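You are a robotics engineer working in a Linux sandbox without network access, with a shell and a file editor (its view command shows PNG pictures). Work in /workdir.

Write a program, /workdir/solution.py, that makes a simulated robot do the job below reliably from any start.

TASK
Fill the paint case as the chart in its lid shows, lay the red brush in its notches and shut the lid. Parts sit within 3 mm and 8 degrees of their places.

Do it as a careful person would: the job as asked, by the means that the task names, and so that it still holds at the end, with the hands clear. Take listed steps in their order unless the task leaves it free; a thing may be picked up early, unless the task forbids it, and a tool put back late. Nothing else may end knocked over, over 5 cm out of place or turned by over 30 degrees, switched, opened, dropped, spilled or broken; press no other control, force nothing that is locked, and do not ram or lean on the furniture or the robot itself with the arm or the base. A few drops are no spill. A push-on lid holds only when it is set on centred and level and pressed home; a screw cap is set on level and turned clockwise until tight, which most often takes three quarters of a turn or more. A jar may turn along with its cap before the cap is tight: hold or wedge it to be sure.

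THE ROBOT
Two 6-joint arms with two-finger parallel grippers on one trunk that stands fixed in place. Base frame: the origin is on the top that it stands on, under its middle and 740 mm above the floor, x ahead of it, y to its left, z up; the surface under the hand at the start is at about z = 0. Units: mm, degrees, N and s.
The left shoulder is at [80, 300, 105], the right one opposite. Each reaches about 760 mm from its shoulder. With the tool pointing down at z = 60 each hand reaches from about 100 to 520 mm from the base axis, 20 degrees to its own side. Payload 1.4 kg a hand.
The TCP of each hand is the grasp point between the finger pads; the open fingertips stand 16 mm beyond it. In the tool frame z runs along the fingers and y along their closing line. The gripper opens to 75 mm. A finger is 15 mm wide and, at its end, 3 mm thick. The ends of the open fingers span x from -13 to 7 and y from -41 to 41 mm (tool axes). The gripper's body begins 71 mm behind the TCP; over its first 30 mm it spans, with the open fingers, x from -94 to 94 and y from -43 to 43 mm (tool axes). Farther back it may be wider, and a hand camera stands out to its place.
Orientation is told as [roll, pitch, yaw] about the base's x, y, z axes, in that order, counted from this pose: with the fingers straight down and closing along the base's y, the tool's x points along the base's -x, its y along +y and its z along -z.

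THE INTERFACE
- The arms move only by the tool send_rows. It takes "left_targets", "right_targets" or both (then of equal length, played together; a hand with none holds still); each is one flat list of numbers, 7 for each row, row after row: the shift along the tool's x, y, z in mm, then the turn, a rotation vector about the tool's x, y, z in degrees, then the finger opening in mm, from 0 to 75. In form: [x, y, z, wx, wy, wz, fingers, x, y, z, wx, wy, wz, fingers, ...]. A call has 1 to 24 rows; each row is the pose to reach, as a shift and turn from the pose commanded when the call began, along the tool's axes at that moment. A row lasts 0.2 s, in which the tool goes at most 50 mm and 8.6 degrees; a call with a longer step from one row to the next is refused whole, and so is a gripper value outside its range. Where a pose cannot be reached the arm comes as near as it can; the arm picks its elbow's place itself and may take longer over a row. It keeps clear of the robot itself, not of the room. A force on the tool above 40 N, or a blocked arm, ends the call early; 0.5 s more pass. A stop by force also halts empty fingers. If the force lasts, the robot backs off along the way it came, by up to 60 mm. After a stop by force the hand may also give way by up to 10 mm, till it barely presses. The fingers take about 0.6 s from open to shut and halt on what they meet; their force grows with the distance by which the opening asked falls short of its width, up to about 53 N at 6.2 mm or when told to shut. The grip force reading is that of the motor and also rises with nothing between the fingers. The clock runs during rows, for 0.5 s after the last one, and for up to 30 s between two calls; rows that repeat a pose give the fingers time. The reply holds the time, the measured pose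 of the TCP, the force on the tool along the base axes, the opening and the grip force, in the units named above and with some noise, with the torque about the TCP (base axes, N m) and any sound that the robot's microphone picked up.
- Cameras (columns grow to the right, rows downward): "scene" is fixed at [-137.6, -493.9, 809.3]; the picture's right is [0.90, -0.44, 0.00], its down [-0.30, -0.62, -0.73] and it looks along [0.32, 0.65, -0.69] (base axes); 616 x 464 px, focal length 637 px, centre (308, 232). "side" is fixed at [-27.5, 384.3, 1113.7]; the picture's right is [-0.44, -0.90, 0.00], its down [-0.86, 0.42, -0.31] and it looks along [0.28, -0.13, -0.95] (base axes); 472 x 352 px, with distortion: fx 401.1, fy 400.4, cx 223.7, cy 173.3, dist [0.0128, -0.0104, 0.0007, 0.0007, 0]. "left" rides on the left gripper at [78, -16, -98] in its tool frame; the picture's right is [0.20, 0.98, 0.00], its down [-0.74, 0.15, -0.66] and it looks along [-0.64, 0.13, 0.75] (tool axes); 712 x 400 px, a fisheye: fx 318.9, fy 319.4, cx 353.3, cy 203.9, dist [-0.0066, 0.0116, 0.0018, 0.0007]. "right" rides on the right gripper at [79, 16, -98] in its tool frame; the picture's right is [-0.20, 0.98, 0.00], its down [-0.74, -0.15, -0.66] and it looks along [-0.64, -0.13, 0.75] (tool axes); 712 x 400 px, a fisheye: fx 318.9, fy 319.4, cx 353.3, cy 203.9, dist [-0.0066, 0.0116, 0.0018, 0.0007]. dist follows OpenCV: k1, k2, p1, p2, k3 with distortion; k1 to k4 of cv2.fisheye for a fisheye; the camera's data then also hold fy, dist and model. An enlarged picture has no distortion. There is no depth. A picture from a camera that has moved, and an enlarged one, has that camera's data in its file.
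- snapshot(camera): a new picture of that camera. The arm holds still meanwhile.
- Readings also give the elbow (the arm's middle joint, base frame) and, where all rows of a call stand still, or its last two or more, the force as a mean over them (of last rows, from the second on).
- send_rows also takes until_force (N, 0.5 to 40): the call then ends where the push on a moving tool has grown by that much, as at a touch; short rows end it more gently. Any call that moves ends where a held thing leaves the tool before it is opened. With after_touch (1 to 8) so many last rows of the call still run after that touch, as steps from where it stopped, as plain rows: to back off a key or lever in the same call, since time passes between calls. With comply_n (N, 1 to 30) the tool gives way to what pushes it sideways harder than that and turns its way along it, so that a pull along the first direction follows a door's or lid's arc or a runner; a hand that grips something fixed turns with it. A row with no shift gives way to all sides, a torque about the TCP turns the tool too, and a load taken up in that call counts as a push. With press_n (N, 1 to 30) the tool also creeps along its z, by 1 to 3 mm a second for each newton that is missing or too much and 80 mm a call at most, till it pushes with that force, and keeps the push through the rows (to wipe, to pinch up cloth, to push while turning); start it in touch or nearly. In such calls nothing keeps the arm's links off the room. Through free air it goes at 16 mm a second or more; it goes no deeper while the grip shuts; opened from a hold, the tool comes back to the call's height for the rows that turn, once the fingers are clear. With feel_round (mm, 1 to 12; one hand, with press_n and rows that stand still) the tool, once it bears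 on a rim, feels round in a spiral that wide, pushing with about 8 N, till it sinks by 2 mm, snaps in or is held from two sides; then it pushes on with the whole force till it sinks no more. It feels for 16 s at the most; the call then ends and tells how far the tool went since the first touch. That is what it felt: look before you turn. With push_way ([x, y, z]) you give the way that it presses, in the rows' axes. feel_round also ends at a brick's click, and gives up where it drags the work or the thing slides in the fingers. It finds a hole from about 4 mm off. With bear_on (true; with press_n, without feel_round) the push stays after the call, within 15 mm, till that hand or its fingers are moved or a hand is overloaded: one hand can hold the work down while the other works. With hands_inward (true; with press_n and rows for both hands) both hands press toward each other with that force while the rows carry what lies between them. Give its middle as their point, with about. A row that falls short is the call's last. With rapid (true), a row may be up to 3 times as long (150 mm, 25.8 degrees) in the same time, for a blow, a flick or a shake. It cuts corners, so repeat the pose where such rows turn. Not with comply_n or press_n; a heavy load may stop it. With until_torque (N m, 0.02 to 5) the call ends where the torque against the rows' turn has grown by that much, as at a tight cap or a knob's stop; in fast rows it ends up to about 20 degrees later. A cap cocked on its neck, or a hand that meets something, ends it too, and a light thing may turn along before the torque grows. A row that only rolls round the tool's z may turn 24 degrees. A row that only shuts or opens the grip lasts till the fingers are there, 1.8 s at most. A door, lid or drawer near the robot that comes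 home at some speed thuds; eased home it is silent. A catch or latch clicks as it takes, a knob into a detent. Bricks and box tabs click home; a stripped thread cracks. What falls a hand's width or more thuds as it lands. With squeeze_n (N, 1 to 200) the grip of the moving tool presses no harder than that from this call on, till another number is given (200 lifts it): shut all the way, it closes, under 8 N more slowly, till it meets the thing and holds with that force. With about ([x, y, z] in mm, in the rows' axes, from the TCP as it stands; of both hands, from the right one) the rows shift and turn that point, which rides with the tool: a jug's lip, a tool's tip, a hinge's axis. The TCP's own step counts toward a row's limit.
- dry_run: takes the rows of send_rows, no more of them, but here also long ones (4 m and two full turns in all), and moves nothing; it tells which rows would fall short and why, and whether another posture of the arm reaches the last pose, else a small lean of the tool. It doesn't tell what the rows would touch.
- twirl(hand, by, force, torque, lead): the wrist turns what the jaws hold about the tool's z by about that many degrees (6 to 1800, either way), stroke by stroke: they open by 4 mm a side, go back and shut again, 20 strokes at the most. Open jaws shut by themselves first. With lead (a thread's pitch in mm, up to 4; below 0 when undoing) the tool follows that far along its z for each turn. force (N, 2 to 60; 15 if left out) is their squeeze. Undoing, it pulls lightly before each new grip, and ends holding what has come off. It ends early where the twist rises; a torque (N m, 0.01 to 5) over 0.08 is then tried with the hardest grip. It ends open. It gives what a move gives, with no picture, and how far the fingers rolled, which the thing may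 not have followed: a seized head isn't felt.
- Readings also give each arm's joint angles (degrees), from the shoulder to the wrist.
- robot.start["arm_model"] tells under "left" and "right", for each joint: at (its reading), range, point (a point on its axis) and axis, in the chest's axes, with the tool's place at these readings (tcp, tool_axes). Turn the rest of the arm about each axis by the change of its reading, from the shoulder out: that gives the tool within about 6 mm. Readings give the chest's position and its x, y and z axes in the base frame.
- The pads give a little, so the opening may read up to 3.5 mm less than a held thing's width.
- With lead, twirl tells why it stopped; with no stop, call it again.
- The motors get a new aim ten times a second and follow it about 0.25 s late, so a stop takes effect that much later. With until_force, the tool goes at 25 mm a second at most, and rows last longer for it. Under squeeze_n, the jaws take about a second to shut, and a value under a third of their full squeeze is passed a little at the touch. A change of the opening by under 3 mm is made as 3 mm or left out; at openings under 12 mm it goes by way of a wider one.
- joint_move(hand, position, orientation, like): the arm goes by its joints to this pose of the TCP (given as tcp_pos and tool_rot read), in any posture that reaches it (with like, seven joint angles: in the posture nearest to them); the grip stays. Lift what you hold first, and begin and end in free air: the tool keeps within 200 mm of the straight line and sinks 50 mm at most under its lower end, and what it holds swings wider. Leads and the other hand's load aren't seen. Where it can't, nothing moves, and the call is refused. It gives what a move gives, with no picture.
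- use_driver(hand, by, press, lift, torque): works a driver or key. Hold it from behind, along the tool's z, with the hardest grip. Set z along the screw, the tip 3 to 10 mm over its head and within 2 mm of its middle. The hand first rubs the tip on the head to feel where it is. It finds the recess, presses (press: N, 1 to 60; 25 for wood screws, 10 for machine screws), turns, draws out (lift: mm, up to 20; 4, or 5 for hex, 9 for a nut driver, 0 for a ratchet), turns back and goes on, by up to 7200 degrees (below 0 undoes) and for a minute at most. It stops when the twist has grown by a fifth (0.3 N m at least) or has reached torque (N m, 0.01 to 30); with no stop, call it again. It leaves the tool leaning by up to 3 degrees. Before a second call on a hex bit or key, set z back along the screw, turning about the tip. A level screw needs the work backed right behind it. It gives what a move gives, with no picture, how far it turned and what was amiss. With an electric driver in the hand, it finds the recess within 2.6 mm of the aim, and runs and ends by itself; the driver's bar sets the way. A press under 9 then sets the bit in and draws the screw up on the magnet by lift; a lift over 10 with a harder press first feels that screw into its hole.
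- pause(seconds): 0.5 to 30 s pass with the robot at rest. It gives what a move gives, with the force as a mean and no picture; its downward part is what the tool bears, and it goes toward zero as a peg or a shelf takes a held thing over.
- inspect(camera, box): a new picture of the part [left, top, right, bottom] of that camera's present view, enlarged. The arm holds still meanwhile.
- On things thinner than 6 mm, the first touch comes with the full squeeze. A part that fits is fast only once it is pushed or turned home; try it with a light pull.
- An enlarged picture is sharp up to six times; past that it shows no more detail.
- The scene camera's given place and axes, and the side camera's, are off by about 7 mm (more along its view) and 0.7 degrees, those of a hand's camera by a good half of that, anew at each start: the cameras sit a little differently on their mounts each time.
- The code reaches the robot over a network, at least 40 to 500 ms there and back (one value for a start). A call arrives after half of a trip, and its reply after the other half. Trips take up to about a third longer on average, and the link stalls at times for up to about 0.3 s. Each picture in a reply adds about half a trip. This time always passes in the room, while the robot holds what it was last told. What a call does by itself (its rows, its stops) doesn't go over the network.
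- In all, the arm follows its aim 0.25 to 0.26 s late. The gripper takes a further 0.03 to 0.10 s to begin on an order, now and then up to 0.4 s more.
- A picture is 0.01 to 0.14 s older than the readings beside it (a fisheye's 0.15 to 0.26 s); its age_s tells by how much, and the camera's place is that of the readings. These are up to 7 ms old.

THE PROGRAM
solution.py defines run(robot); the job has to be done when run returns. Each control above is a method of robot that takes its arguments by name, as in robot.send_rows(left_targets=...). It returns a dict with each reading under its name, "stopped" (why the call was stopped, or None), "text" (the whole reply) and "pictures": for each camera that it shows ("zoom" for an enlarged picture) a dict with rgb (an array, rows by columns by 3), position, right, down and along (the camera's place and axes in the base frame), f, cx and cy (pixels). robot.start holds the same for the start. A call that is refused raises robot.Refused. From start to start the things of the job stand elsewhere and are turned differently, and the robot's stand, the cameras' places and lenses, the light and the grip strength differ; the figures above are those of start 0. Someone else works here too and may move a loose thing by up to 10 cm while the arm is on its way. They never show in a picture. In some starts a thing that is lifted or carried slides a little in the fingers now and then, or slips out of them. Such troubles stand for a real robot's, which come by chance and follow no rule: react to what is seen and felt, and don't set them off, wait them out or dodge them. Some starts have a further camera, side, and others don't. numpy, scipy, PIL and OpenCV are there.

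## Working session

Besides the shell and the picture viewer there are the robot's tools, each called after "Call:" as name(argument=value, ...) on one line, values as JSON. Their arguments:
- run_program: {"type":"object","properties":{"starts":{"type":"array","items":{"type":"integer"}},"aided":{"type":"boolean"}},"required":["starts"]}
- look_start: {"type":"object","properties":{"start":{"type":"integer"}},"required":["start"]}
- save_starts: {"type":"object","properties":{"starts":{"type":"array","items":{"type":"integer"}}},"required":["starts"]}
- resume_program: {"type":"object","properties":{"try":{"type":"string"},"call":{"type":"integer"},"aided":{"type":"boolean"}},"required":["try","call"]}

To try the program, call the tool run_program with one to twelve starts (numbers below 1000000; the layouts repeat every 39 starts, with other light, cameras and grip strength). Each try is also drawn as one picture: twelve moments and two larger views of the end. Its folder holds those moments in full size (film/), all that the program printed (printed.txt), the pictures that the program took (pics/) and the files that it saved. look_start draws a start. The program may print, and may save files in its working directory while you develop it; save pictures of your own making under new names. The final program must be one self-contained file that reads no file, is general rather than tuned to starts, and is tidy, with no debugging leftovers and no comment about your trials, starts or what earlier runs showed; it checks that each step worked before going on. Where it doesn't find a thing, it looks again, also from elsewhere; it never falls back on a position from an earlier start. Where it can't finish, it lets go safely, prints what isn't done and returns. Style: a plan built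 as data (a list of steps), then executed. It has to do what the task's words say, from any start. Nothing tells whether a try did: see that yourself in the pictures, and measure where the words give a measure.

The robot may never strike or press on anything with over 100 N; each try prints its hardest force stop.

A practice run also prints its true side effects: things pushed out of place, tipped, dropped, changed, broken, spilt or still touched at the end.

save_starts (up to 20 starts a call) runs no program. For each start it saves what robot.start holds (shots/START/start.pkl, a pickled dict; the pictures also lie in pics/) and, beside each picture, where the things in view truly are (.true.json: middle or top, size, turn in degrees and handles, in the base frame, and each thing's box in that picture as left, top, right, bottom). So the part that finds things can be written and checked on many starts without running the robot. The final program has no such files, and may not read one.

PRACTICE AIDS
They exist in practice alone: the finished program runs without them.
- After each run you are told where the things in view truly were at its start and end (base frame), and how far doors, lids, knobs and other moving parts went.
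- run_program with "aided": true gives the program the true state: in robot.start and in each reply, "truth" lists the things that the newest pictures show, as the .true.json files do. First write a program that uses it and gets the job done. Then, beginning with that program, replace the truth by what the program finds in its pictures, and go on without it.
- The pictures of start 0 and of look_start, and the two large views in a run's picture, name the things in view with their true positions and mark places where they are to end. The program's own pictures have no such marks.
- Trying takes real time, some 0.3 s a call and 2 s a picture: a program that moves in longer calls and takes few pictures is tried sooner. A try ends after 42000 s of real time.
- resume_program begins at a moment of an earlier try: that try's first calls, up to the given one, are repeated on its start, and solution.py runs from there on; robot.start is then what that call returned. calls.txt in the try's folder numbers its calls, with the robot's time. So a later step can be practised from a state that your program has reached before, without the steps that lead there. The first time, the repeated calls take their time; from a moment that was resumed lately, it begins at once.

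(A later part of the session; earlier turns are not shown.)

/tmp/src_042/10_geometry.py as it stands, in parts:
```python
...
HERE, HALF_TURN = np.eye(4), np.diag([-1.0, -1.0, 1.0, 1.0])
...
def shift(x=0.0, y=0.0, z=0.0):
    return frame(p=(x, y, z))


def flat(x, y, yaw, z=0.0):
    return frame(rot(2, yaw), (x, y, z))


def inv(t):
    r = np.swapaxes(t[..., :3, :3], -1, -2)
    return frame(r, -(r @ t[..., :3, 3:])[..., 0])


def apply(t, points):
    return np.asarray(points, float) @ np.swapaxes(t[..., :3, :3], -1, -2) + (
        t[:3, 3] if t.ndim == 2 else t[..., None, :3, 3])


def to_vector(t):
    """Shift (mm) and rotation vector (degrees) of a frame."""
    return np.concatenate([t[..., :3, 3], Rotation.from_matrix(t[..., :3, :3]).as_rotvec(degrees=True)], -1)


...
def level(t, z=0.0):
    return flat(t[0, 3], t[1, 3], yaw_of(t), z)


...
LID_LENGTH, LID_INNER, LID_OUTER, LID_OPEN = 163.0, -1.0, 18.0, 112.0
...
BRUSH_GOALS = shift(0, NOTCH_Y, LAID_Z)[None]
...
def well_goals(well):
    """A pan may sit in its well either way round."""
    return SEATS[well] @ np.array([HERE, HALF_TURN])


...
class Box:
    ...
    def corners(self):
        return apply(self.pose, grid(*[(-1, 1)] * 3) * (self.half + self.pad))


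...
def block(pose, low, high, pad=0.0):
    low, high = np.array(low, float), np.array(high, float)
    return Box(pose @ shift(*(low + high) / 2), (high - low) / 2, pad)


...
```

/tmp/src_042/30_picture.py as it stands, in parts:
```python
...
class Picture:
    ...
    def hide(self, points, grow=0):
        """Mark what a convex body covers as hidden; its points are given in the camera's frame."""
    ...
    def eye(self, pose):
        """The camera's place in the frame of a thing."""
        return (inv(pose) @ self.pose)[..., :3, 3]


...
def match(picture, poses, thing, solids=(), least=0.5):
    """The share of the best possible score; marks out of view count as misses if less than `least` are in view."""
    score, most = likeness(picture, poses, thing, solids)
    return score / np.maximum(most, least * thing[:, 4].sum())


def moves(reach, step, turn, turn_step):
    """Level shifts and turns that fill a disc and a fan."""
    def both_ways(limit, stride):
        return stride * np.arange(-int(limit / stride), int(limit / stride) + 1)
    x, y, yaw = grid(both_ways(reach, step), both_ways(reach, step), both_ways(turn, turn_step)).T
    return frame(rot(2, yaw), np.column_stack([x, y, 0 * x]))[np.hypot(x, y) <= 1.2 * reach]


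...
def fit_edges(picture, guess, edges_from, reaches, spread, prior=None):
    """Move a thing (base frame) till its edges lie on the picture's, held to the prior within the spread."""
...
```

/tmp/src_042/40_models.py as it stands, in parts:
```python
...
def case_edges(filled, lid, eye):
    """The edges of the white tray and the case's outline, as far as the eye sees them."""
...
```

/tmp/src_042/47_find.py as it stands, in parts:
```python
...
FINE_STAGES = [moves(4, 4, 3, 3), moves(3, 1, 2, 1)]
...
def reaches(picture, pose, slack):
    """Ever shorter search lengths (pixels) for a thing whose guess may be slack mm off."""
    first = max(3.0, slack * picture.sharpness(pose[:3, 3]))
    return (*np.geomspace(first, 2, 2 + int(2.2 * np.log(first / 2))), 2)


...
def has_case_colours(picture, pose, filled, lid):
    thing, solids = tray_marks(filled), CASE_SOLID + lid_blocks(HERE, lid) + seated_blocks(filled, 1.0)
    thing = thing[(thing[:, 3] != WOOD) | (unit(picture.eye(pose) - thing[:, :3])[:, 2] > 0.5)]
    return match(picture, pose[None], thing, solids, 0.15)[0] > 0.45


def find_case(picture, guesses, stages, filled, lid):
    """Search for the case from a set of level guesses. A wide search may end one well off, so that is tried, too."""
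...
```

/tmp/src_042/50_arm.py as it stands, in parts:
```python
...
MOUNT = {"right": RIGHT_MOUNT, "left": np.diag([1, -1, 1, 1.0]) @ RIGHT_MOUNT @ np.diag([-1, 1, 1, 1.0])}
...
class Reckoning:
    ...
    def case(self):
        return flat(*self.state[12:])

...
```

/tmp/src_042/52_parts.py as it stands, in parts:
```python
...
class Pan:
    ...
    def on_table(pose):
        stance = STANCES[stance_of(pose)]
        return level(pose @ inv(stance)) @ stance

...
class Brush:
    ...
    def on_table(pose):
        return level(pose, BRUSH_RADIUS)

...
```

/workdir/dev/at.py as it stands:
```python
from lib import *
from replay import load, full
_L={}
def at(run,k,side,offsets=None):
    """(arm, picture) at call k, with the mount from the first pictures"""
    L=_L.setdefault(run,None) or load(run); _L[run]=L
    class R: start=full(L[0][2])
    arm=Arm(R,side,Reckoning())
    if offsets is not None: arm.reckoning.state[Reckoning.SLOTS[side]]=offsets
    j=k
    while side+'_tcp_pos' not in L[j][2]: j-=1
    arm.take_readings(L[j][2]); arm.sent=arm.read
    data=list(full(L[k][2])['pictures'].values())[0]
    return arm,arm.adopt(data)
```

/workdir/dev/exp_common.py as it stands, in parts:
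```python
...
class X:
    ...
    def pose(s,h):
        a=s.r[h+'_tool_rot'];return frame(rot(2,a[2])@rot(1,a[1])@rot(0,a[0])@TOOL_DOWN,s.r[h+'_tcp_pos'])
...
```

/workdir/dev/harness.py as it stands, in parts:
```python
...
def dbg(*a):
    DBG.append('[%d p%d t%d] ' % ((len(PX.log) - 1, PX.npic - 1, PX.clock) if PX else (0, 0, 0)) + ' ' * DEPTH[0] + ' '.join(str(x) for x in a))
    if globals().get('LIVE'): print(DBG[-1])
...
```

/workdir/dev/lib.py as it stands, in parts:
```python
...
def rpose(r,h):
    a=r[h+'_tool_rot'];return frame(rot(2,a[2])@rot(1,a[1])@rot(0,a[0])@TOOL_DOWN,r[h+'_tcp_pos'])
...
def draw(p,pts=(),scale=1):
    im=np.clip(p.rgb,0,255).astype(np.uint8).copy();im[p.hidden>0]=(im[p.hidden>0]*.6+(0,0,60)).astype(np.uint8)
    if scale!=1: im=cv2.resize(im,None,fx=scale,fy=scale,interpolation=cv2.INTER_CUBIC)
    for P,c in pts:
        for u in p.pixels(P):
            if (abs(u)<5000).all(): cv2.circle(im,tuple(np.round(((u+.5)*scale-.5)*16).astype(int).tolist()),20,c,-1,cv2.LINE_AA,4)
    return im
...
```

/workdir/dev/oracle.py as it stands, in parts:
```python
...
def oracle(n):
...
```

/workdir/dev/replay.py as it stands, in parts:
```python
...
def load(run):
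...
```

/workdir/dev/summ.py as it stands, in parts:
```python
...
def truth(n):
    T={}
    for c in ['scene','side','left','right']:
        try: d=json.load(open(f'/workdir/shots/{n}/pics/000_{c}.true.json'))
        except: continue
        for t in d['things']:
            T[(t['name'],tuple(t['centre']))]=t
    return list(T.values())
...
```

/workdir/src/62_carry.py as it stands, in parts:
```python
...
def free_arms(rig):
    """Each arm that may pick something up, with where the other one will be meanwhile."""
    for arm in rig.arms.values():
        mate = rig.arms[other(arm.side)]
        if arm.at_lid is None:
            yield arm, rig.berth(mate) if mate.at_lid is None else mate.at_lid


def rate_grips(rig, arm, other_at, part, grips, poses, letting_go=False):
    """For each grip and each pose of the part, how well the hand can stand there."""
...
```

```bash
cd /workdir/dev; grep -E "^\[(305|307) " ../runs/042_start251/dbg.txt | grep pic| cut -c1-170; grep -n "spoilt" ../src/*.py | cut -c1-190; cat > t50.py <<'E'
from at import *
import lib
G=find_case.__globals__
ims=[]
def test(run,k,side,offs,case,n,heldz=23.2):
    filled={j:None for j in range(n)}
    arm,p=at(run,k,side,offs)
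    p.hide(apply(inv(arm.mount),block(HERE,(-14,-19,0),(26,19,27)).corners()),1)
    for dx in (0,-35,35):
        g=case@shift(dx)
        r=fit_edges(p,g,lambda eye: case_edges(filled,LID_OPEN,eye),reaches(p,g,5.0),[9]*6)
        print(run,k,dx,np.round(to_vector(inv(case)@r.pose),1),'share %.2f found %d merit %d'%(r.share,r.found,r.merit),has_case_colours(p,r.pose,filled,LID_OPEN),'cam z %.0f'%p.pose[2,3], 'reach',np.round(reaches(p,g,5.0),1))
        if dx==0:
            E=case_edges(filled,LID_OPEN,p.eye(g))[:,:3]; im=draw(p,[(apply(g,E),(255,0,0)),(apply(r.pose,E),(0,255,0))]); ims.append(cv2.resize(im,(int(im.shape[1]*480/im.shape[0]),480)))
def wide(run,k,side,offs,guess,n):
    arm,p=at(run,k,side,offs); f=find_case(p,guess@moves(40,7,6,3),FINE_STAGES,{j:None for j in range(n)},LID_OPEN); print('wide',to_vector(f.pose),f.share); return level(f.pose)
o=[0.4,-1.,-0.6,-3.1,0.1,-2.7]; c=wide('42_256',30,'right',o,flat(505,-44,167),0); test('42_256',31,'right',o,c,0)
o=[1.5,-0.2,0.2,-3.5,-0.6,2.]; c=wide('42_251',305,'right',o,flat(523,-67,180),6); test('42_251',307,'right',o,c,6)
o=[1.6,-0.2,0.4,-3.7,-0.5,1.8]; c=wide('42_212',327,'right',o,flat(521,-67,181),6); test('42_212',329,'right',o,c,6); test('42_212',330,'right',o,c,6)
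M=np.zeros((960,1340,3),np.uint8); M[:480,:480]=ims[0][:,:480]; M[:480,480:480+ims[1].shape[1]]=ims[1]; M[480:,480:480+ims[2].shape[1]]=ims[2]; M[480:,:480]=ims[3][:,:480]
cv2.imwrite('/workdir/view/m.png',M[...,::-1])
E
OMP_NUM_THREADS=1 python t50.py
```

```text
[305 p105 t554]    pic right case ('0.87', (18, 1)) pans 6 as 6 chart 12 brush (19, 2) [ 1.6 -0.1  0.2 -3.5 -0.5  1.9]
[307 p106 t558]   pic right case ('0.65', (46, 1)) pans 6 as 6 chart 12 brush (19, 2) [ 1.6 -1.2 -0.4 -4.3 -0.6  2.1]
../src/20_space.py:11:        self.side, self.offsets, self.spoilt = arm.side, arm.offsets, arm.spoilt
../src/20_space.py:51:        for spoilt in self.spoilt:
../src/20_space.py:52:            off = to_vector(inv(spoilt) @ tools)
../src/50_arm.py:100:        self.load, self.at_lid, self.spoilt = None, None, []
../src/60_job.py:41:            arm.spoilt.append(goal)
../src/62_carry.py:153:        arm.spoilt.append(arm.tool)
../src/62_carry.py:173:        arm.spoilt.append(planned @ grip.tool)
../src/64_lid.py:123:            arm.spoilt.append(scene.case @ fork.at(LID_OPEN)[0])
../src/70_survey.py:291:                arm.spoilt.append(arm.tool)
wide [510.1  -37.71  -0.37   0.22   0.07 166.86] 0.98480076
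42_256 31 0 [ 1.8 -2.5  1.9 -0.4 -1.  -1.3] share 0.19 found 46 merit 8 False cam z 111 reach [18.9 12.1  7.7  4.9  3.1  2.   2. ]
42_256 31 -35 [-29.7  -0.5  -0.2  -2.    3.2   0.5] share 0.27 found 76 merit 20 False cam z 111 reach [17.  11.1  7.2  4.7  3.1  2.   2. ]
42_256 31 35 [36.9 -3.3  2.3 -0.3 -0.9 -1.3] share 0.15 found 21 merit 3 False cam z 111 reach [19.5 13.4  9.1  6.3  4.3  2.9  2.   2. ]
wide [ 532.16  -52.44    0.83    0.08    0.26 -178.13] 0.85274166
42_251 307 0 [-0.5 -4.9  4.4 -3.9 -2.4 -4.8] share 0.14 found 23 merit 3 False cam z 84 reach [16.  10.6  7.   4.6  3.   2.   2. ]
42_251 307 -35 [-34.5  -1.9   3.4   0.2  -2.4  -3.9] share 0.18 found 34 merit 6 False cam z 84 reach [13.4  9.1  6.3  4.3  2.9  2.   2. ]
42_251 307 35 [24.9 -3.8 -2.5  5.  -2.  -5.7] share 0.36 found 61 merit 22 True cam z 84 reach [17.7 11.5  7.4  4.8  3.1  2.   2. ]
wide [ 531.14  -51.6     0.06   -0.23   -0.12 -177.88] 0.8258922
42_212 329 0 [-11.7  -1.7  -0.8   3.5  -6.8  -5.8] share 0.28 found 65 merit 18 True cam z 82 reach [16.2 10.7  7.   4.6  3.   2.   2. ]
42_212 329 -35 [-41.8  -0.8  -1.3   1.8  -5.   -3.7] share 0.23 found 51 merit 11 False cam z 82 reach [13.4  9.2  6.3  4.3  2.9  2.   2. ]
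42_212 329 35 [15.3 -0.  -5.4  3.5 -4.5 -3. ] share 0.56 found 102 merit 57 True cam z 82 reach [18.1 11.7  7.5  4.8  3.1  2.   2. ]
42_212 330 0 [ 0.2 -2.2  2.4 -0.3  1.7  0.3] share 0.36 found 61 merit 22 False cam z 82 reach [22.6 15.1 10.1  6.7  4.5  3.   2.   2. ]
42_212 330 -35 [-33.5  -3.    3.3  -2.   -1.9   0.5] share 0.25 found 51 merit 12 False cam z 82 reach [18.7 12.   7.7  4.9  3.1  2.   2. ]
42_212 330 35 [35.6 -2.   2.2 -0.3  1.1  0.4] share 0.40 found 59 merit 23 False cam z 82 reach [25.3 16.6 10.9  7.1  4.7  3.1  2.   2. ]
```

View /workdir/view/m.png

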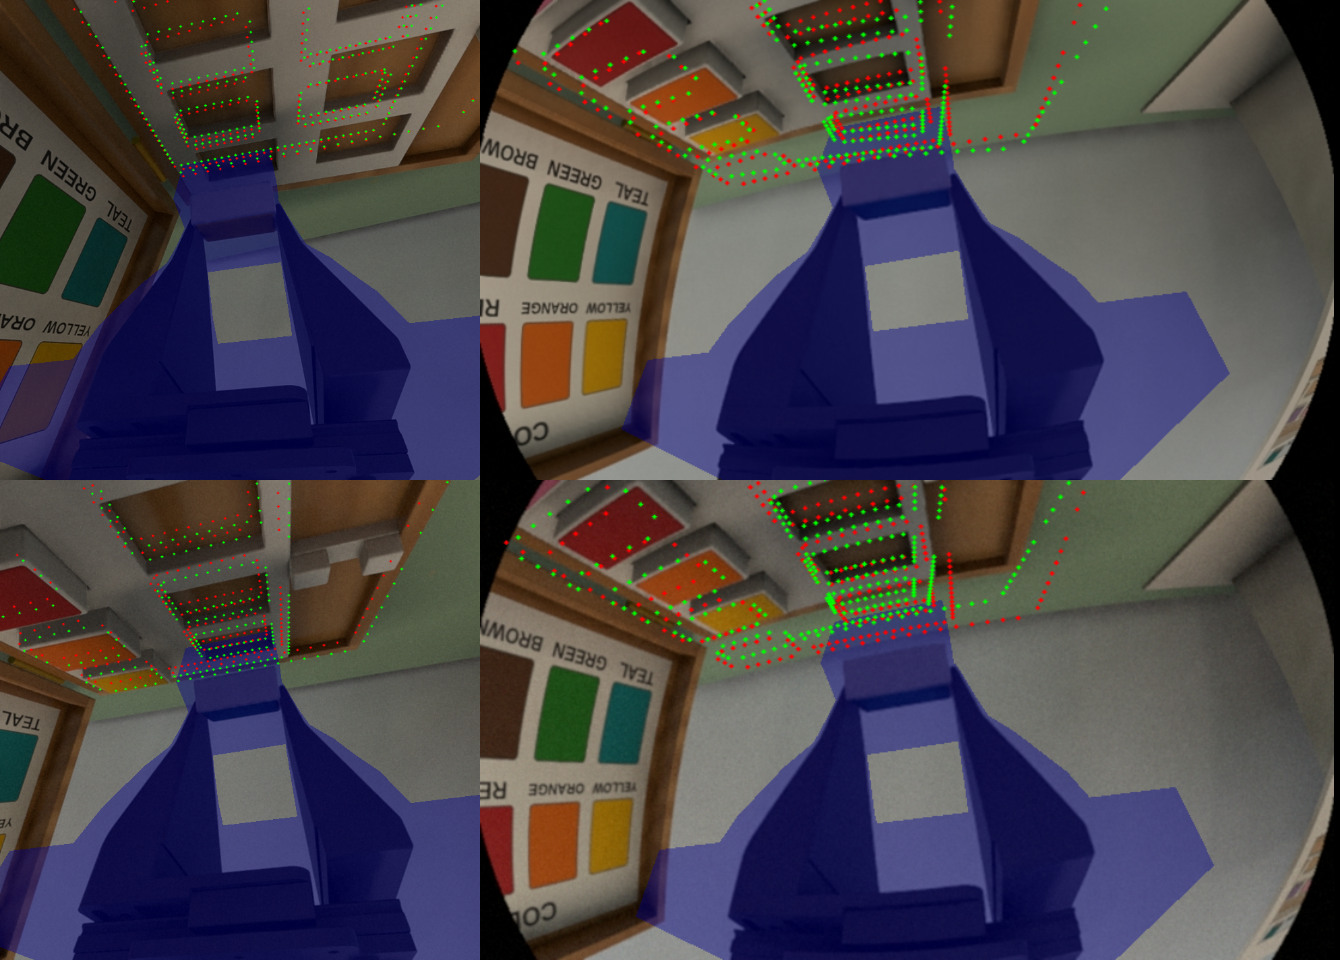

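```bash
cd /workdir/dev; cat > t51.py <<'E'
from at import *
def show(run,side,a,b):
    L=load(run); print(run)
    for k in range(a,b+1):
        r=L[k][2]
        if side+'_tcp_pos' in r: print(k,L[k][0],len(L[k][1].get(side+'_targets',[]))//7,r.get('clock'),r[side+'_tcp_pos'],r[side+'_tool_rot'],'elbow',r[side+'_joint angles'][3], 'cam',(rpose(r,side)@MOUNT[side])[:3,3])
        for c,p in r.get('pictures',{}).items(): print(k,'  pic',r.get('clock'),np.array(p['position']),p.get('age_s'))
show('42_256','right',29,35); show('42_251','right',306,307); show('42_212','right',328,333)
E
OMP_NUM_THREADS=1 python t51.py; sed -n 1,75p ../src/20_space.py; grep -n "def place" -A6 ../src/50_arm.py; grep -n "def travel" -A42 ../src/60_job.py | cut -d- -f2-;  grep -n "def glance" -A16 ../src/60_job.py | cut -d- -f2-
```

```text
42_256
29 send_rows 8 63.3 [576.3, -105.8, 53.7] [-1.0, -27.2, -15.3] elbow 28.5 cam [470.69 -58.35 104.54]
30   pic None [471.5 -59.2 104.1] 0.164
31   pic None [471.5 -59.2 103.4] 0.168
32 send_rows 8 68.3 [542.8, -92.6, 39.0] [5.7, -34.5, -19.1] elbow 74.6 cam [430.82 -47.04  76.06]
33   pic None [431.4 -48.   75.9] 0.169
34 send_rows 6 71.2 [542.5, -95.1, 37.2] [5.5, -34.3, -19.2] elbow 74.8 cam [430.84 -49.07  74.67]
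35   pic None [431.4 -50.   74.4] 0.18
42_251
306 send_rows 7 558.0 [601.3, -52.9, 49.6] [-3.0, -35.9, 5.2] elbow 33.4 cam [479.51 -42.6   82.  ]
307   pic None [478.3 -43.1  82.1] 0.174
42_212
328 send_rows 6 592.1 [603.3, -54.3, 52.0] [-3.0, -36.3, 4.9] elbow 33.3 cam [481.34 -43.38  83.56]
329   pic None [479.6 -44.   82.7] 0.188
330   pic None [479.  -44.1  81.7] 0.184
331 send_rows 8 597.3 [573.1, -53.4, 33.1] [2.4, -44.1, -0.5] elbow 75.1 cam [448.36 -40.22  49.13]
332   pic None [447.6 -40.   50.3] 0.184
333 send_rows 8 600.5 [603.8, -53.5, 30.5] [2.3, -42.4, 0.6] elbow 60.4 cam [479.38 -42.54  50.21]


class Space:
    """The room that one arm has among a set of obstacles, and ways through it."""

    LOW = 45.0
    TRAVEL_GAP = 12.0
    WEIGHTS = np.array([6.0, 1.0, 1.0, 2.0, 3.0, 3.0])

    def __init__(self, arm, obstacles, opening, load=None, other=None):
        self.side, self.offsets, self.spoilt = arm.side, arm.offsets, arm.spoilt
        self.opening, self.load, self.other = opening, load, other
        self.low = [o for o in obstacles if o.top < self.LOW]
        self.tall = [o for o in obstacles if o.top >= self.LOW]

    def room(self, tools):
        """How many degrees the joints' readings keep from their limits."""
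        return joint_room(joints_of(self.side, tools) - self.offsets)

    def gaps(self, tools):
        """Clearance (mm, 30 at most) for each tool frame; -99 where the joints don't reach."""
        tools = np.asarray(tools).reshape(-1, 4, 4)
        q = joints_of(self.side, tools)
        reached = joint_room(q - self.offsets) > 1.5
        result = np.full(len(tools), -99.0)
        if not reached.any():
            return result
        centres, radii = arm_balls(self.side, q[reached], self.opening, self.load)
        lever = norm(centres - apply(tools[reached], [(0, 0, TIP_Z)]))
        radii = radii + 0.045 * np.clip(lever - 20, 0, 300)
        gap = np.minimum(centres[..., 2] - radii, 30.0)
        low = centres[..., 2] - radii < self.LOW + 30
        gap[low] = np.minimum(gap[low], self._distance(self.low, centres[low]) - radii[low])
        gap = np.minimum(gap, self._distance(self.tall + [POLE], centres) - radii)
        outer = len(LINK_BALLS[0]) + len(LINK_BALLS[1]) - 1
        to_trunk = self._distance(TRUNK, centres[:, outer:])
        close = (to_trunk - radii[:, outer:]).min(-1) < 30
        as_read = arm_balls(self.side, q[reached][close] - self.offsets, self.opening, self.load)[0]
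        to_trunk[close] = np.minimum(to_trunk[close], self._distance(TRUNK, as_read[:, outer:]) - 3)
        gap[:, outer:] = np.minimum(gap[:, outer:], to_trunk - radii[:, outer:])
        if self.other is not None:
            near, sizes = self.other
            squared = (centres ** 2).sum(-1)[..., None] + (near ** 2).sum(-1) - 2 * centres @ near.T
            gap = np.minimum(gap, (np.sqrt(np.maximum(squared, 0)) - sizes).min(-1) - radii)
        result[reached] = gap.min(-1)
        return result

    def dislike(self, tools):
        """How like each tool frame is to those at which something has gone wrong."""
        total = np.zeros(len(tools))
        for spoilt in self.spoilt:
            off = to_vector(inv(spoilt) @ tools)
            total += 6 * ramp(norm(off[:, :3]), 70, 40) * ramp(norm(off[:, 3:]), 35, 5)
        return total

    @staticmethod
    def _distance(obstacles, points):
        d = np.full(points.shape[:-1], 999.0)
        for o in obstacles:
            d = np.minimum(d, o.distance(points))
        return d

    def coordinates(self, tool):
        """Bearing, radius and height about the arm's base; heading off the bearing, pitch and lean."""
        x, y = tool[:2, 3] - arm_base(self.side)[:2]
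        bearing = np.degrees(np.arctan2(y, x))
        lean, pitch, yaw = Rotation.from_matrix(tool[:3, :3] @ TOOL_DOWN).as_euler("xyz", degrees=True)
        return np.array([bearing, np.hypot(x, y), tool[2, 3], wrap(yaw - bearing), pitch, lean])

    def tools(self, c):
        c = np.asarray(c, float)
        bearing = np.radians(c[..., 0])
        x, y = arm_base(self.side)[:2]
        place = np.stack([x + c[..., 1] * np.cos(bearing), y + c[..., 1] * np.sin(bearing), c[..., 2]], -1)
        return frame(rot(2, c[..., 0] + c[..., 3]) @ rot(1, c[..., 4]) @ rot(0, c[..., 5]) @ TOOL_DOWN, place)
216:    def place(self, picture):
217-        """Give a picture the camera's present pose, and how far that may be off."""
218-        picture.pose, slot = self.tool @ self.mount, Reckoning.SLOTS[self.side]
219-        nudged = offset_by(self.side, self.read, self.offsets + 0.1 * np.eye(6)) @ self.mount
220-        slopes = to_vector(inv(picture.pose) @ nudged).T / 0.1
221-        spread = np.sqrt(np.diag(slopes @ self.reckoning.covariance[slot, slot] @ slopes.T))
222-        picture.slack, picture.skew = 0.6 * norm(spread[:3]), np.radians(0.8 + 0.35 * norm(spread[3:]))
36:    def travel(self, arm, goal, opening=None, wary=False):
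        """Go to a tool frame by a clear way. If wary, stop short of it to see that the case has stayed put."""
        opening = arm.opening if opening is None else opening
        way = self.space(arm, arm.width if arm.load else max(opening, arm.opening)).way(arm.aim, goal, self.rng)
        if way is None:
            arm.spoilt.append(goal)
            raise Blocked(f"no clear way for the {arm.side} arm")
        pace = 2.0 if arm.load else 3.5
        far = np.flatnonzero(norm(way[:, :3, 3] - goal[:3, 3]) > 90)
        if wary and len(far) > 3:
            arm.move(way[:far[-1] + 1], opening, pace)
            case, way = self.scene.case, way[far[-1] + 1:]
            self.glance(arm)
            if shifted(case, self.scene.case):
                raise Moved("the case")
        arm.move(way, opening, pace)

    def berth(self, arm):
        """A place near its own base where an arm is out of the way."""
        space = Space(arm, self.scene.obstacles(), OPEN)
        out = SIDE[arm.side]
        tools = space.tools([(bearing * out, radius, z, 0, pitch, 0) for bearing in (30, 10, -10, -30)
                             for radius in (190, 240) for z, pitch in ((130, -10), (205, -25))])
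        return tools[np.argmax(np.minimum(space.gaps(tools), 20) - 0.1 * np.arange(len(tools)))]

    def go_to_berth(self, arm):
        berth = self.berth(arm)
        if norm(arm.aim[:3, 3] - berth[:3, 3]) > 10 or norm(to_vector(inv(arm.aim) @ berth)[3:]) > 5:
            self.travel(arm, berth)

    def park(self, arm):
        """Take an arm to its berth; if the other one is in the way, that goes to its own first."""
        mate = self.arms[other(arm.side)]
        try:
            self.go_to_berth(arm)
        except Blocked:
            if mate.at_lid is not None:
                raise
            self.go_to_berth(mate)
            self.go_to_berth(arm)

    def hide_robot(self, picture, looking=None):
        for arm in self.arms.values():
87:    def glance(self, arm):
        """Take in a wide picture from a hand's camera."""
        picture = self.hide_robot(arm.glance(), arm)
        if arm.load:
            arm.hide_load(picture, 6.0)
        return picture, self.scene.take_in(picture, arm)

    def zoom_fixed(self, name, middle, reach):
        """Take in a fixed camera's enlarged picture of a square on the table, if that is in its view."""
        lens = self.fixed[name]
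        pixels = lens.pixels(middle + grid((-reach, reach), (-reach, reach), (0, 30)))
        low, high = np.clip(pixels.min(0), 0, lens.size), np.clip(pixels.max(0), 0, lens.size)
        if (high - low).min() > 25 and np.abs(pixels).max() < 5000:
            zoom = self.robot.inspect(camera=name, box=np.r_[low, high].astype(int).tolist())["pictures"]["zoom"]
            self.scene.take_in(self.hide_robot(Picture(zoom, lens.gain)))

    def scan_fixed(self):
```

```bash
cd /workdir/dev; grep -n "def joint_room" -B8 -A8 ../src/10_geometry.py | cut -d- -f2-; grep -n "def rate_stops" -A22 ../src/*.py | cut -d- -f3-; grep -n "raised(" ../src/*.py | cut -c1-170; cat > t52.py <<'E'
import pickle,glob,re,numpy as np
rows=[]
for d in sorted(glob.glob('/workdir/runs/039_*')+glob.glob('/workdir/runs/04*')):
    L=pickle.load(open(d+'/log.pkl','rb')); prev={}
    for l in open(d+'/dbg.txt'):
        m=re.match(r"\[(\d+) .*pic (left|right) case \('([\d.]+)'.*\[(.*)\]",l)
        if m:
            k=int(m[1]); s=m[2]; j=k
            while s+'_tcp_pos' not in L[j][2]: j-=1
            o=np.array(m[4].split(),float); e=L[j][2][s+'_joint angles'][3]
            if s in prev and k>30: rows.append((e,float(m[3]),np.abs(o-prev[s]).max(),d[14:],k))
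            prev[s]=o
for lo,hi in ((0,30),(30,34),(34,38),(38,42),(42,50),(50,60),(60,90),(90,180)):
    R=[r for r in rows if lo<=r[0]<hi]
    if R: J=np.array([r[2] for r in R]); print(lo,hi,len(R),'share %.2f'%np.mean([r[1] for r in R]),'jump med %.2f p90 %.2f max %.1f'%(np.median(J),np.percentile(J,90),J.max()))
print([(r[0],r[1],round(r[2],1),r[3],r[4]) for r in rows if r[0]<38])
E
python t52.py
```

```text
    """Frames of the upper arm, the forearm, the wrist and the tool."""
    upper = frame(rot(2, q[..., 0]), arm_base(side)) @ frame(rot(1, q[..., 1]), (20, 0, 0))
    fore = upper @ frame(rot(1, q[..., 2] - 90), (0, 0, UPPER_ARM))
    wrist = fore @ frame(rot(1, q[..., 3]), (FOREARM[0], 0, FOREARM[1]))
    tool = wrist @ frame(rot(2, q[..., 4]) @ rot(0, q[..., 5]) @ FLANGE, (WRIST_LINK, 0, 0))
    return upper, fore, wrist, tool @ shift(*-WRIST_IN_TOOL)


206:def joint_room(q):
    """Degrees to the nearest limit. A stretched arm sways, so the last of the elbow's range counts for a third."""
    above = q - JOINT_LOW
    above[..., 2] = np.maximum(above[..., 2] - 18, above[..., 2] / 3)
    return np.minimum(above, JOINT_HIGH - q).min(-1)


def balls(points, radius):
    points = np.asarray(points, float).reshape(-1, 3)
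../src/62_carry.py:22:def rate_stops(space, tools, reserve=1.0):
    """How well a hand can come down to each tool frame, by its clearance and its joints' room; -inf if not at all."""
    stops = np.array([shift(z=z) @ tools for z in (0.0, 7.0, STANDOFF[-1])])
    room = space.room(stops).min(0)
    ratings = np.full(len(tools), -np.inf)
    worth = np.flatnonzero(room > 2.5 + 1.5 * reserve)
    if len(worth):
        down, low, high = space.gaps(stops[:, worth]).reshape(3, -1)
        gap = np.minimum(low, high)
        reach = norm(tools[worth, :2, 3] - arm_base(space.side)[:2])
        rating = np.minimum(gap, 9) + 0.4 * np.minimum(room[worth], 14) - 0.008 * reach - 2 * np.maximum(4 - gap, 0)
        clear = np.minimum(down + 1.2, gap) > 1.5 * reserve
        ratings[worth] = np.where(clear, rating - space.dislike(tools[worth]), -np.inf)
    return ratings


def release_opening(width):
    """Between two seated pans of a row, and beside the brush, the fingers have little room."""
    return width + (12.0 if width == PAN[1] else NARROW_GAPE)


def free_arms(rig):
    """Each arm that may pick something up, with where the other one will be meanwhile."""
../src/62_carry.py:139:def raised(rig, arm, tool, opening, heights, without=None):
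../src/62_carry.py:170:    rig.travel(arm, raised(rig, arm, planned @ grip.tool, opening, STANDOFF), opening, wary=near_lid(scene, planned))
../src/62_carry.py:205:    arm.move(raised(rig, arm, arm.aim, arm.width, (33.0, 25.0)), pace=1.2)
../src/62_carry.py:230:    clear, wide = raised(rig, arm, arm.aim, opening, (32.0, 24.0)), opening + 16
../src/62_carry.py:252:            rig.travel(arm, raised(rig, arm, goal @ inv(arm.load.held), arm.width, (33.0, 25.0)))
../src/62_carry.py:297:    rig.travel(arm, raised(rig, arm, case @ goal @ inv(held), arm.width, (30.0, 24.0)), wary=True)
../src/70_survey.py:221:    arm.move([away, raised(rig, arm, away, OPEN, (40.0, 20.0, 0.0))], OPEN, pace=0.8)
../src/70_survey.py:245:        arm.move(raised(rig, arm, arm.tool, arm.width, (70 - arm.tool[2, 3], 25.0, 12.0)),
0 30 1 share 0.87 jump med 0.20 p90 0.20 max 0.2
30 34 14 share 0.86 jump med 0.15 p90 2.01 max 3.2
34 38 15 share 0.90 jump med 0.10 p90 0.26 max 2.5
38 42 26 share 0.85 jump med 0.10 p90 0.55 max 2.1
42 50 71 share 0.88 jump med 0.10 p90 0.30 max 1.3
50 60 143 share 0.88 jump med 0.10 p90 0.40 max 3.5
60 90 664 share 0.87 jump med 0.10 p90 0.47 max 2.4
90 180 1160 share 0.87 jump med 0.20 p90 0.50 max 4.1
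[(34.6, 0.93, np.float64(0.1), '039_start136', 126), (31.2, 0.89, np.float64(0.1), '039_start136', 292), (34.7, 0.96, np.float64(0.1), '039_start136', 391), (32.9, 0.83, np.float64(0.6), '040_start183', 59), (36.1, 0.77, np.float64(0.2), '040_start183', 61), (37.0, 0.79, np.float64(0.1), '040_start184', 476), (33.5, 0.99, np.float64(0.0), '040_start185', 521), (35.6, 1.0, np.float64(0.1), '040_start187', 495), (32.2, 0.91, np.float64(0.1), '040_start192', 216), (33.8, 0.69, np.float64(0.1), '040_start192', 542), (31.8, 0.95, np.float64(3.2), '041_start200', 61), (30.0, 0.93, np.float64(0.2), '041_start200', 101), (37.9, 0.87, np.float64(0.1), '041_start202', 171), (34.3, 0.92, np.float64(0.1), '041_start202', 372), (33.6, 0.85, np.float64(0.1), '041_start203', 203), (32.0, 0.76, np.float64(0.4), '041_start203', 490), (37.2, 0.92, np.float64(0.1), '041_start212', 605), (37.2, 0.87, np.float64(0.1), '041_start212', 610), (31.5, 0.95, np.float64(0.1), '041_start216', 153), (37.7, 0.97, np.float64(0.2), '041_start216', 512), (33.7, 0.98, np.float64(0.1), '041_start217', 90), (34.3, 0.93, np.float64(0.1), '041_start217', 293), (37.7, 0.73, np.float64(0.3), '041_start217', 397), (35.9, 0.93, np.float64(0.1), '041_start217', 521), (33.3, 0.67, np.float64(2.4), '042_start212', 329), (33.9, 0.93, np.float64(0.2), '042_start230', 154), (37.9, 0.95, np.float64(0.2), '042_start232', 48), (37.8, 0.92, np.float64(2.5), '042_start239', 35), (29.5, 0.87, np.float64(0.2), '042_start239', 577), (33.4, 0.65, np.float64(1.1), '042_start251', 307)]
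```

```bash
cd /workdir/dev; grep -n "^JOINT_LOW\|^JOINT_HIGH\|^GRAZING\|^STANDOFF\|LOOKING_HEIGHT =" ../src/*.py; sed -n 1,21p ../src/62_carry.py; sed -n 43,119p ../src/62_carry.py; cat oracle.py; grep -n "def pan_grips\|def grips\|GRIPS =" ../src/*.py; sed -n 326,398p ../src/62_carry.py | grep -v '#D$'
```

```text
../src/10_geometry.py:166:JOINT_LOW = np.array([-140.0, -80.0, 14.0, -88.0, -88.0, -118.0])
../src/10_geometry.py:167:JOINT_HIGH = np.array([140.0, 118.0, 175.0, 88.0, 88.0, 118.0])
../src/62_carry.py:7:STANDOFF, LOOKING_HEIGHT = (60.0, 35.0), 16.0


# ---------------------------------------------------------------------------
# Choosing how to move a part
# ---------------------------------------------------------------------------

STANDOFF, LOOKING_HEIGHT = (60.0, 35.0), 16.0
# Between these heights a hand's camera comes to see the wells, and what it holds, too flat.
STEEP, GRAZING = 92.0, 52.0
# A pan's lean does not show from straight above, but from a line of sight that rises by this much.
ASLANT = 0.8


@dataclass
class Move:
    rating: float
    arm: Arm
    grip: Grip
    goal: np.ndarray


def free_arms(rig):
    """Each arm that may pick something up, with where the other one will be meanwhile."""
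    for arm in rig.arms.values():
        mate = rig.arms[other(arm.side)]
        if arm.at_lid is None:
            yield arm, rig.berth(mate) if mate.at_lid is None else mate.at_lid


def rate_grips(rig, arm, other_at, part, grips, poses, letting_go=False):
    """For each grip and each pose of the part, how well the hand can stand there."""
    openings = np.array([release_opening(grip.width) if letting_go else grip.opening for grip in grips])
    tools = np.reshape([grip.squared if letting_go else grip.tool for grip in grips], (-1, 1, 4, 4))
    tools = np.reshape(poses, (1, -1, 4, 4)) @ tools
    ratings = -15.0 * letting_go * ramp((tools @ arm.mount)[..., 2, 3], STEEP, GRAZING)
    for opening in set(openings):
        some = tools[openings == opening]
        rate = partial(rate_stops, rig.space(arm, opening, part, other_at, loaded=False))
        ratings[openings == opening] += scored(rate, some.reshape(-1, 4, 4), 300).reshape(some.shape[:2])
    return ratings


def best_first(ratings, things):
    return [(ratings[k], things[k]) for k in np.argsort(-ratings) if ratings[k] > -np.inf]


def ways_to_pick(rig, part, makeshift=False):
    """For each free arm: the other arm's place, and the rated grips by which it can take the part, best first."""
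    grips = part.grips(part.pose) + (part.makeshift_grips() if makeshift else [])
    tools = shift(z=LOOKING_HEIGHT) @ part.pose @ np.array([grip.tool for grip in grips])
    for arm, other_at in free_arms(rig):
        eyes = (tools @ arm.mount)[:, :3, 3]
        hidden = ~in_sight(np.tile(part.pose[:3, 3], (len(grips), 1)), eyes, rig.scene.lid_blocks())
        ratings = rate_grips(rig, arm, other_at, part, grips, part.pose)[:, 0] + [grip.liking for grip in grips]
        yield arm, other_at, best_first(ratings - 8 * hidden, grips)


def best_grip(rig, part, makeshift=False):
    return max((rated[0][0] for _, _, rated in ways_to_pick(rig, part, makeshift) if rated), default=-np.inf)


def best_move(rig, part, goals, likings=0.0, most_grips=99, makeshift=False):
    """The best way in which one hand can bring a part to one of the goals, or None."""
    found = []
    for arm, other_at, rated in ways_to_pick(rig, part, makeshift):
        if rated and len(goals):
            picks, grips = zip(*rated[:most_grips])
            ratings = np.c_[list(picks)] + rate_grips(rig, arm, other_at, part, grips, goals, letting_go=True) + likings
            i, j = np.unravel_index(ratings.argmax(), ratings.shape)
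            found += [Move(ratings[i, j], arm, grips[i], goals[j])] if ratings[i, j] > -np.inf else []
    return max(found, key=lambda move: move.rating, default=None)


def free_spots(rig, part, pose, count):
    """Frames, and their likings, at which to let go a part that is posed so, on bare table far from everything."""
    scene, table = rig.scene, rig.scene.table
    x, y, yaw = rig.rng.uniform((100, -450, 0), (520, 450, 360), (1200 + 8 * count, 3)).T
    spots = frame(rot(2, yaw), np.column_stack([x, y, 0 * x]))
    points = apply(spots, part.BALLS[::2, :3])
    gaps = [o.distance(points) for o in scene.low_blocks(part) + FOOT_PLATES]
    gaps += [o.distance(points) - 50 for o in POSTS + [table]] + [table.at(table.to_edge, points) - 50]
    gaps += [o.distance(points + (0, 0, z)) - 45 for o in lid_blocks(scene.case, LID_OPEN) for z in (0, 150)]
    spots = spots[(np.min(gaps, (0, 2)) > 24) & table.at(table.bare, spots[:, :3, 3])]
    distances = norm(spots[:, :3, 3] - (pose[:3, 3] + (280, 0, 0)) / 2)
    spots = spots[np.argsort(distances * rig.rng.uniform(0.3, 1, len(spots)))[:count]]
    stances, likings = part.ways_to_lie(pose)
    return (spots[:, None] @ stances).reshape(-1, 4, 4), np.tile(likings, len(spots))


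def rate_onward(rig, part, spots, goals):
    """For each spot, the rating of the best move from there to one of the goals."""
    grips, onward = part.grips(part.on_table(part.pose)), np.full(len(spots), -np.inf)
    for arm, other_at in free_arms(rig):
        ratings = rate_grips(rig, arm, other_at, part, grips, goals, letting_go=True).max(1)
        for rating, grip in best_first(ratings + [grip.liking for grip in grips], grips)[:8]:
            onward = np.maximum(onward, rating + rate_grips(rig, arm, other_at, part, [grip], spots)[0])
    return onward

"""A Rig set up from the truth of a saved start, for planner tests."""
from lib import *
from summ import truth
def world(n):
    T=truth(n);c=[t for t in T if t['name']=='paint case'][0]
    case=flat(*c['centre'][:2],c['yaw'])@shift(0,-2)
    pans=[flat(*t['centre'][:2],t['yaw']) for t in T if t['name']=='paint pan']
    lf=[t for t in T if t['name']=='leaflet']
    b=[t for t in T if t['name']=='watercolour brush'][0]
    return case,pans,flat(*lf[0]['centre'][:2],lf[0]['yaw']) if lf else None,flat(*b['centre'][:2],b['yaw'],18)
def oracle(n):
    s=pickle.load(open(f'/workdir/shots/{n}/start.pkl','rb'))
    class R: start=s
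    rig=Rig(R); sc=rig.scene; case,pans,lf,brush=world(n)
    sc.case,sc.case_doubt=case,3; sc.way_round_known=1; sc.pans=[Pan(p,3,[(1,np.ones(3))]) for p in pans]; sc.brush=Brush(brush,3); sc.rest=level(brush)
    C=Table.CELLS; T=flat(320,{17:-26,22:-26,9:-128}.get(n,case[1,3]),0)
    if n in(2,33,35): T=flat(*{2:(283,88),33:(335,140),35:(320,110)}[n],-45)
    if n in(11,19,18,37): T=shift(-35)@T
    if lf is None: lf=T@flat(285,370,-90)
    L=apply(inv(lf),C.reshape(-1,3)).reshape(C.shape); U=apply(inv(T),C.reshape(-1,3)).reshape(C.shape)
    bare=(abs(U[...,0])<395)&(abs(U[...,1])<595)&~((abs(L[...,0])<215)&(L[...,1]>-101))
    sc.table.bare=bare; sc.table.unseen=0.3*~bare; sc.update_table()
    rig.reckoning.state*=0
    for a in rig.arms.values():
        a.read=a.sent=rig.berth(a)
    return rig
../src/52_parts.py:93:    def grips(self, pose):
../src/52_parts.py:162:    def grips(self, pose, places=(-15, 0, 15)):
../src/64_lid.py:174:    def grips_left(fork, makeshift):
    @property
    def corner(self):
        return np.r_[self.signs * PAN[:2] / 2, 0]

    def rate_corner(self, signs):
        """The corner toward the arm's base is best, unless the tilted hand would come near the lid."""
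        self.signs, arm = signs, self.arm
        tool = self.place @ self.posed(self.HOVER_GAP, 8.0) @ inv(arm.load.gripped)
        space = self.rig.space(arm, arm.width, loaded=False)
        toward_base = np.sign(apply(inv(self.place), arm_base(arm.side))[:2])
        return min(space.gaps(tool)[0], space.room(tool), 5) + 0.8 * signs @ toward_base

    def measure(self, sunk=False):
        """A sunk pan's lower edges are hidden, so its place in the hand is then taken as it was."""
        arm = self.arm
        self.place = measure_case(self.rig, arm, look_at_load(arm, not sunk)) @ self.mouth
        self.pan = inv(self.place) @ arm.tool @ arm.load.held
        low = apply(self.pan, self.corner)
        self.gaps, self.height = WELL_HALF - self.signs * low[:2], low[2]

    def posed(self, gaps, height, tilt=1.0):
        r = rot(1, self.TILT[1] * tilt * self.signs[0]) @ rot(0, -self.TILT[0] * tilt * self.signs[1])
        return frame(r, np.r_[self.signs * (np.array(WELL_HALF) - gaps), height]) @ shift(*-self.corner)

    def aim_for(self, pan):
        """The aim that moves the pan from where it was measured to this frame."""
        return self.place @ pan @ inv(self.place @ self.pan) @ self.arm.aim

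    def hover(self):
        self.measure()
        for n in range(7):
            wanted = self.posed(self.HOVER_GAP, 4.0 if self.height < 12 else 6.0)
            aim = between(self.arm.aim, self.aim_for(wanted), [1.0 if n < 2 else 0.7])[0]
            settle_load(self.rig, self.arm, aim, self.place[:3, :3] @ np.r_[3 * self.signs, -6])
            self.measure()
            turn = to_vector(inv(wanted) @ self.pan)[3:]
            if (np.abs(self.gaps - self.HOVER_GAP).max() < 1.8 and 1 < self.height < 9
                    and abs(turn[2]) < 0.6 and norm(turn) < 1.8):
                break

    def slide(self):
        """Whether the low corner got into the well's corner. A gap that pushes do not close is put down to the eye."""
        up = self.place[:3, 2]
        self.arm.lower(apply(self.arm.load.held, self.corner), self.place[:3, 3] @ up + self.DIP, up)
        step, seen = np.r_[self.signs * (self.gaps + 2.8), 0], [np.inf] * 2
        for n in range(5):
            self.arm.move(shift(*self.place[:3, :3] @ step) @ self.arm.aim, pace=0.2)
            self.measure(sunk=True)
            seen.append(self.gaps)
            if self.gaps.min() < (-2.2 if self.height < -1.0 else -0.9):
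                break
            if (self.gaps < np.where(seen[n] - self.gaps < 0.3, 3.0, 0.75 + 0.15 * n)).all() and self.height < -0.6:
                return True
            step = np.r_[self.signs * (self.gaps + 0.8) * (self.gaps > 0.6), np.clip(self.DIP - self.height, -2, 1)]
        return False

    def sink(self, wiggle):
        """Whether the pan went down, as far as the fingertips let it. On the way it turns to and fro by wiggle."""
        gaps, drift = self.gaps, self.drift
        stages = ((-0.6 * drift, -4.5, 0.8, 1), (0.2 - drift, -5, 0.65, -1), (0.6 - drift, -6, 0.4, 0.6),
                  (1 - drift, -7, 0.1, 0))
        self.arm.move([self.aim_for(self.posed(gaps + ease, height, tilt) @ flat(0, 0, wiggle * turn))
                       for ease, height, tilt, turn in stages], pace=0.25)
        self.measure(sunk=True)
        self.drift, depth = np.clip(drift + 0.8 * (self.gaps - gaps), -3, 6), -self.pan[2, 3]
        tips = apply(inv(self.arm.load.held), grid((TIP_FRONT, TIP_BACK), (0,), (TIP_Z,)))[:, 2].min()
        return depth > np.clip(tips - 2.5, 0.8, 2.5) and np.abs(self.pan[:2, 3]).max() < max(3.0, depth + 0.5)


def seat_pan(rig, arm, well):
    if approach(rig, arm, well_goals(well))[0, 0] < 0:
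        arm.load.gripped = arm.load.gripped @ HALF_TURN
```

```bash
cd /workdir/dev; sed -n 88,112p ../src/52_parts.py; sed -n 200,211p ../src/62_carry.py; grep -n "^def ramp" -A4 ../src/10*.py; grep -n "^def joints_of" -A22 ../src/10*.py | cut -d- -f2-; cat > t53.py <<'E'
"""reach margin: how far the case could be pushed outward till some well / the brush has no grip"""
from oracle import *
for n in map(int,sys.argv[1:]):
    rig=oracle(n); sc=rig.scene; base=sc.case; pan=sc.pans[0]; sc.pans=[]; out=[]
    for w in range(13):
        sc.filled={j:pan for j in range(min(w,12))}
        def best(d):
            sc.case=shift(d)@base
            part,goals=(pan,well_goals(w)) if w<12 else (sc.brush,BRUSH_GOALS)
            grips=part.grips(part.on_table(part.pose))
            return max((rate_grips(rig,a,o,part,grips,sc.case@goals,letting_go=True).max(1)+[g.liking for g in grips]).max() for a,o in free_arms(rig))
        r0=best(12); m=next((d for d in (0,6,12,18,24,30,40) if best(d)==-np.inf),99) if best(40)==-np.inf else 99
        if m<99: out.append('w%d fails at +%d (r %.1f)'%(w,m,r0))
    print(n,out)
E
OMP_NUM_THREADS=1 python t53.py 17 22 7 21 37 1; python - <<'E'
import sys; sys.path.insert(0,'/workdir/dev')
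from summ import truth
print([(n,[t['centre'][0] for t in truth(n) if t['name']=='paint case'][0]) for n in range(39) if [t['centre'][0] for t in truth(n) if t['name']=='paint case'][0]>430])
E
```

```text
        """How unlike each of the colours its readings are on the whole."""
        sharpness, seen = map(np.array, zip(*self.readings))
        gaps = colour_gap(colours[:, None], seen, np.where(sharpness > CLOSE, 0.15, 0.28))
        return np.sqrt(np.average(np.minimum(gaps, 8) ** 2, 1, np.minimum(sharpness, 2) ** 2))

    def grips(self, pose):
        """Grips from above, whichever way up it is; across its length is best."""
        stance = STANCES[stance_of(pose)]
        x, y, z = np.abs(stance[:3, :3]) @ PAN
        depth, gapes = (8.0, [GAPE]) if self.bottom(pose) < 1.5 else (6.5, [NARROW_GAPE, GAPE])
        return [Grip(*[inv(stance) @ grip_frame(heading, pitch, z - depth)] * 2, width, width + gape,
                     -2 * (width < y) - 0.06 * abs(pitch - 5) - 0.3 * (max(gapes) - gape))
                for heading, width in ((0, y), (90, x), (180, y), (270, x)) for pitch in PITCHES for gape in gapes]

    def makeshift_grips(self):
        """Off-centre, leaning and skew grips, good enough to get a pan out of a tight place."""
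        ways = [way for way in grid((0, 1, -1), (0, 1, -1), (0, 1, -1, 1.8, -1.8)) if not (way[0] and way[2])]
        return [Grip(grip_frame(heading + 15 * skew, pitch, 7.0 - abs(lean), aside * (15 - width / 4),
                                lean * 340 / width),
                     grip_frame(heading, pitch, 7.0), width, width + 12 + 3 * abs(lean) + 6 * abs(skew),
                     -2 - 0.04 * abs(pitch) - abs(aside) - 1.5 * abs(lean) - 4 * abs(skew))
                for heading, width in zip((0, 90, 180, 270), PAN[[1, 0, 1, 0]])
                for pitch in PITCHES for aside, lean, skew in ways if not self.tumbled]

    @classmethod
    if not grip.width - 4 < arm.width < max(grip.width + 2, opening - 8):
        arm.move(opening=opening)
        raise Setback(f"the fingers did not close on the {part.NAME}")
    arm.load = Load(part, inv(arm.tool) @ pose, arm.width)
    scene.take_up(part)
    arm.move(raised(rig, arm, arm.aim, arm.width, (33.0, 25.0)), pace=1.2)


def near_lid(scene, pose):
    return min(box.distance(pose[:3, 3] + (0, 0, 100)) for box in scene.lid_blocks()) < 170


175:def joints_of(side, tool):
    """Joint angles (swing, shoulder, elbow, wrist pitch, wrist yaw, roll) for tool frames."""
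    r = tool[..., :3, :3]
    w = tool[..., :3, 3] + r @ WRIST_IN_TOOL - arm_base(side)
    swing = np.degrees(np.arctan2(w[..., 1], w[..., 0]))
    m = rot(2, -swing) @ r @ FLANGE.T
    yaw = np.degrees(np.arcsin(np.clip(m[..., 1, 0], -1, 1)))
    pitch = np.degrees(np.arctan2(-m[..., 2, 0], m[..., 0, 0]))
    m = rot(2, -yaw) @ rot(1, -pitch) @ m
    roll = np.degrees(np.arctan2(m[..., 2, 1], m[..., 1, 1]))
    out = np.hypot(w[..., 0], w[..., 1]) - 20 - WRIST_LINK * np.cos(np.radians(pitch))
    up = w[..., 2] + WRIST_LINK * np.sin(np.radians(pitch))
    span = np.hypot(out, up)
    cosine = (UPPER_ARM ** 2 + span ** 2 - np.hypot(*FOREARM) ** 2) / (2 * UPPER_ARM * span)
    shoulder = np.arctan2(out, up) - np.arccos(np.clip(cosine, -1, 1))
    fore = np.degrees(np.arctan2(UPPER_ARM * np.cos(shoulder) - up, out - UPPER_ARM * np.sin(shoulder))
                      + np.arctan2(FOREARM[1], FOREARM[0]))
    shoulder = np.degrees(shoulder)
    elbow = fore - shoulder + 90 - 300 * np.maximum(cosine - 1, 0)
    return np.stack([swing, shoulder, elbow, pitch - fore, yaw, roll], -1)


def links_of(side, q):
17 ['w6 fails at +24 (r -9.6)']
22 ['w6 fails at +18 (r -10.8)']
7 []
21 []
37 []
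1 []
[(7, 440.0), (17, 521.0), (19, 463.0), (21, 442.0), (22, 502.0), (36, 438.0), (37, 498.0)]
```

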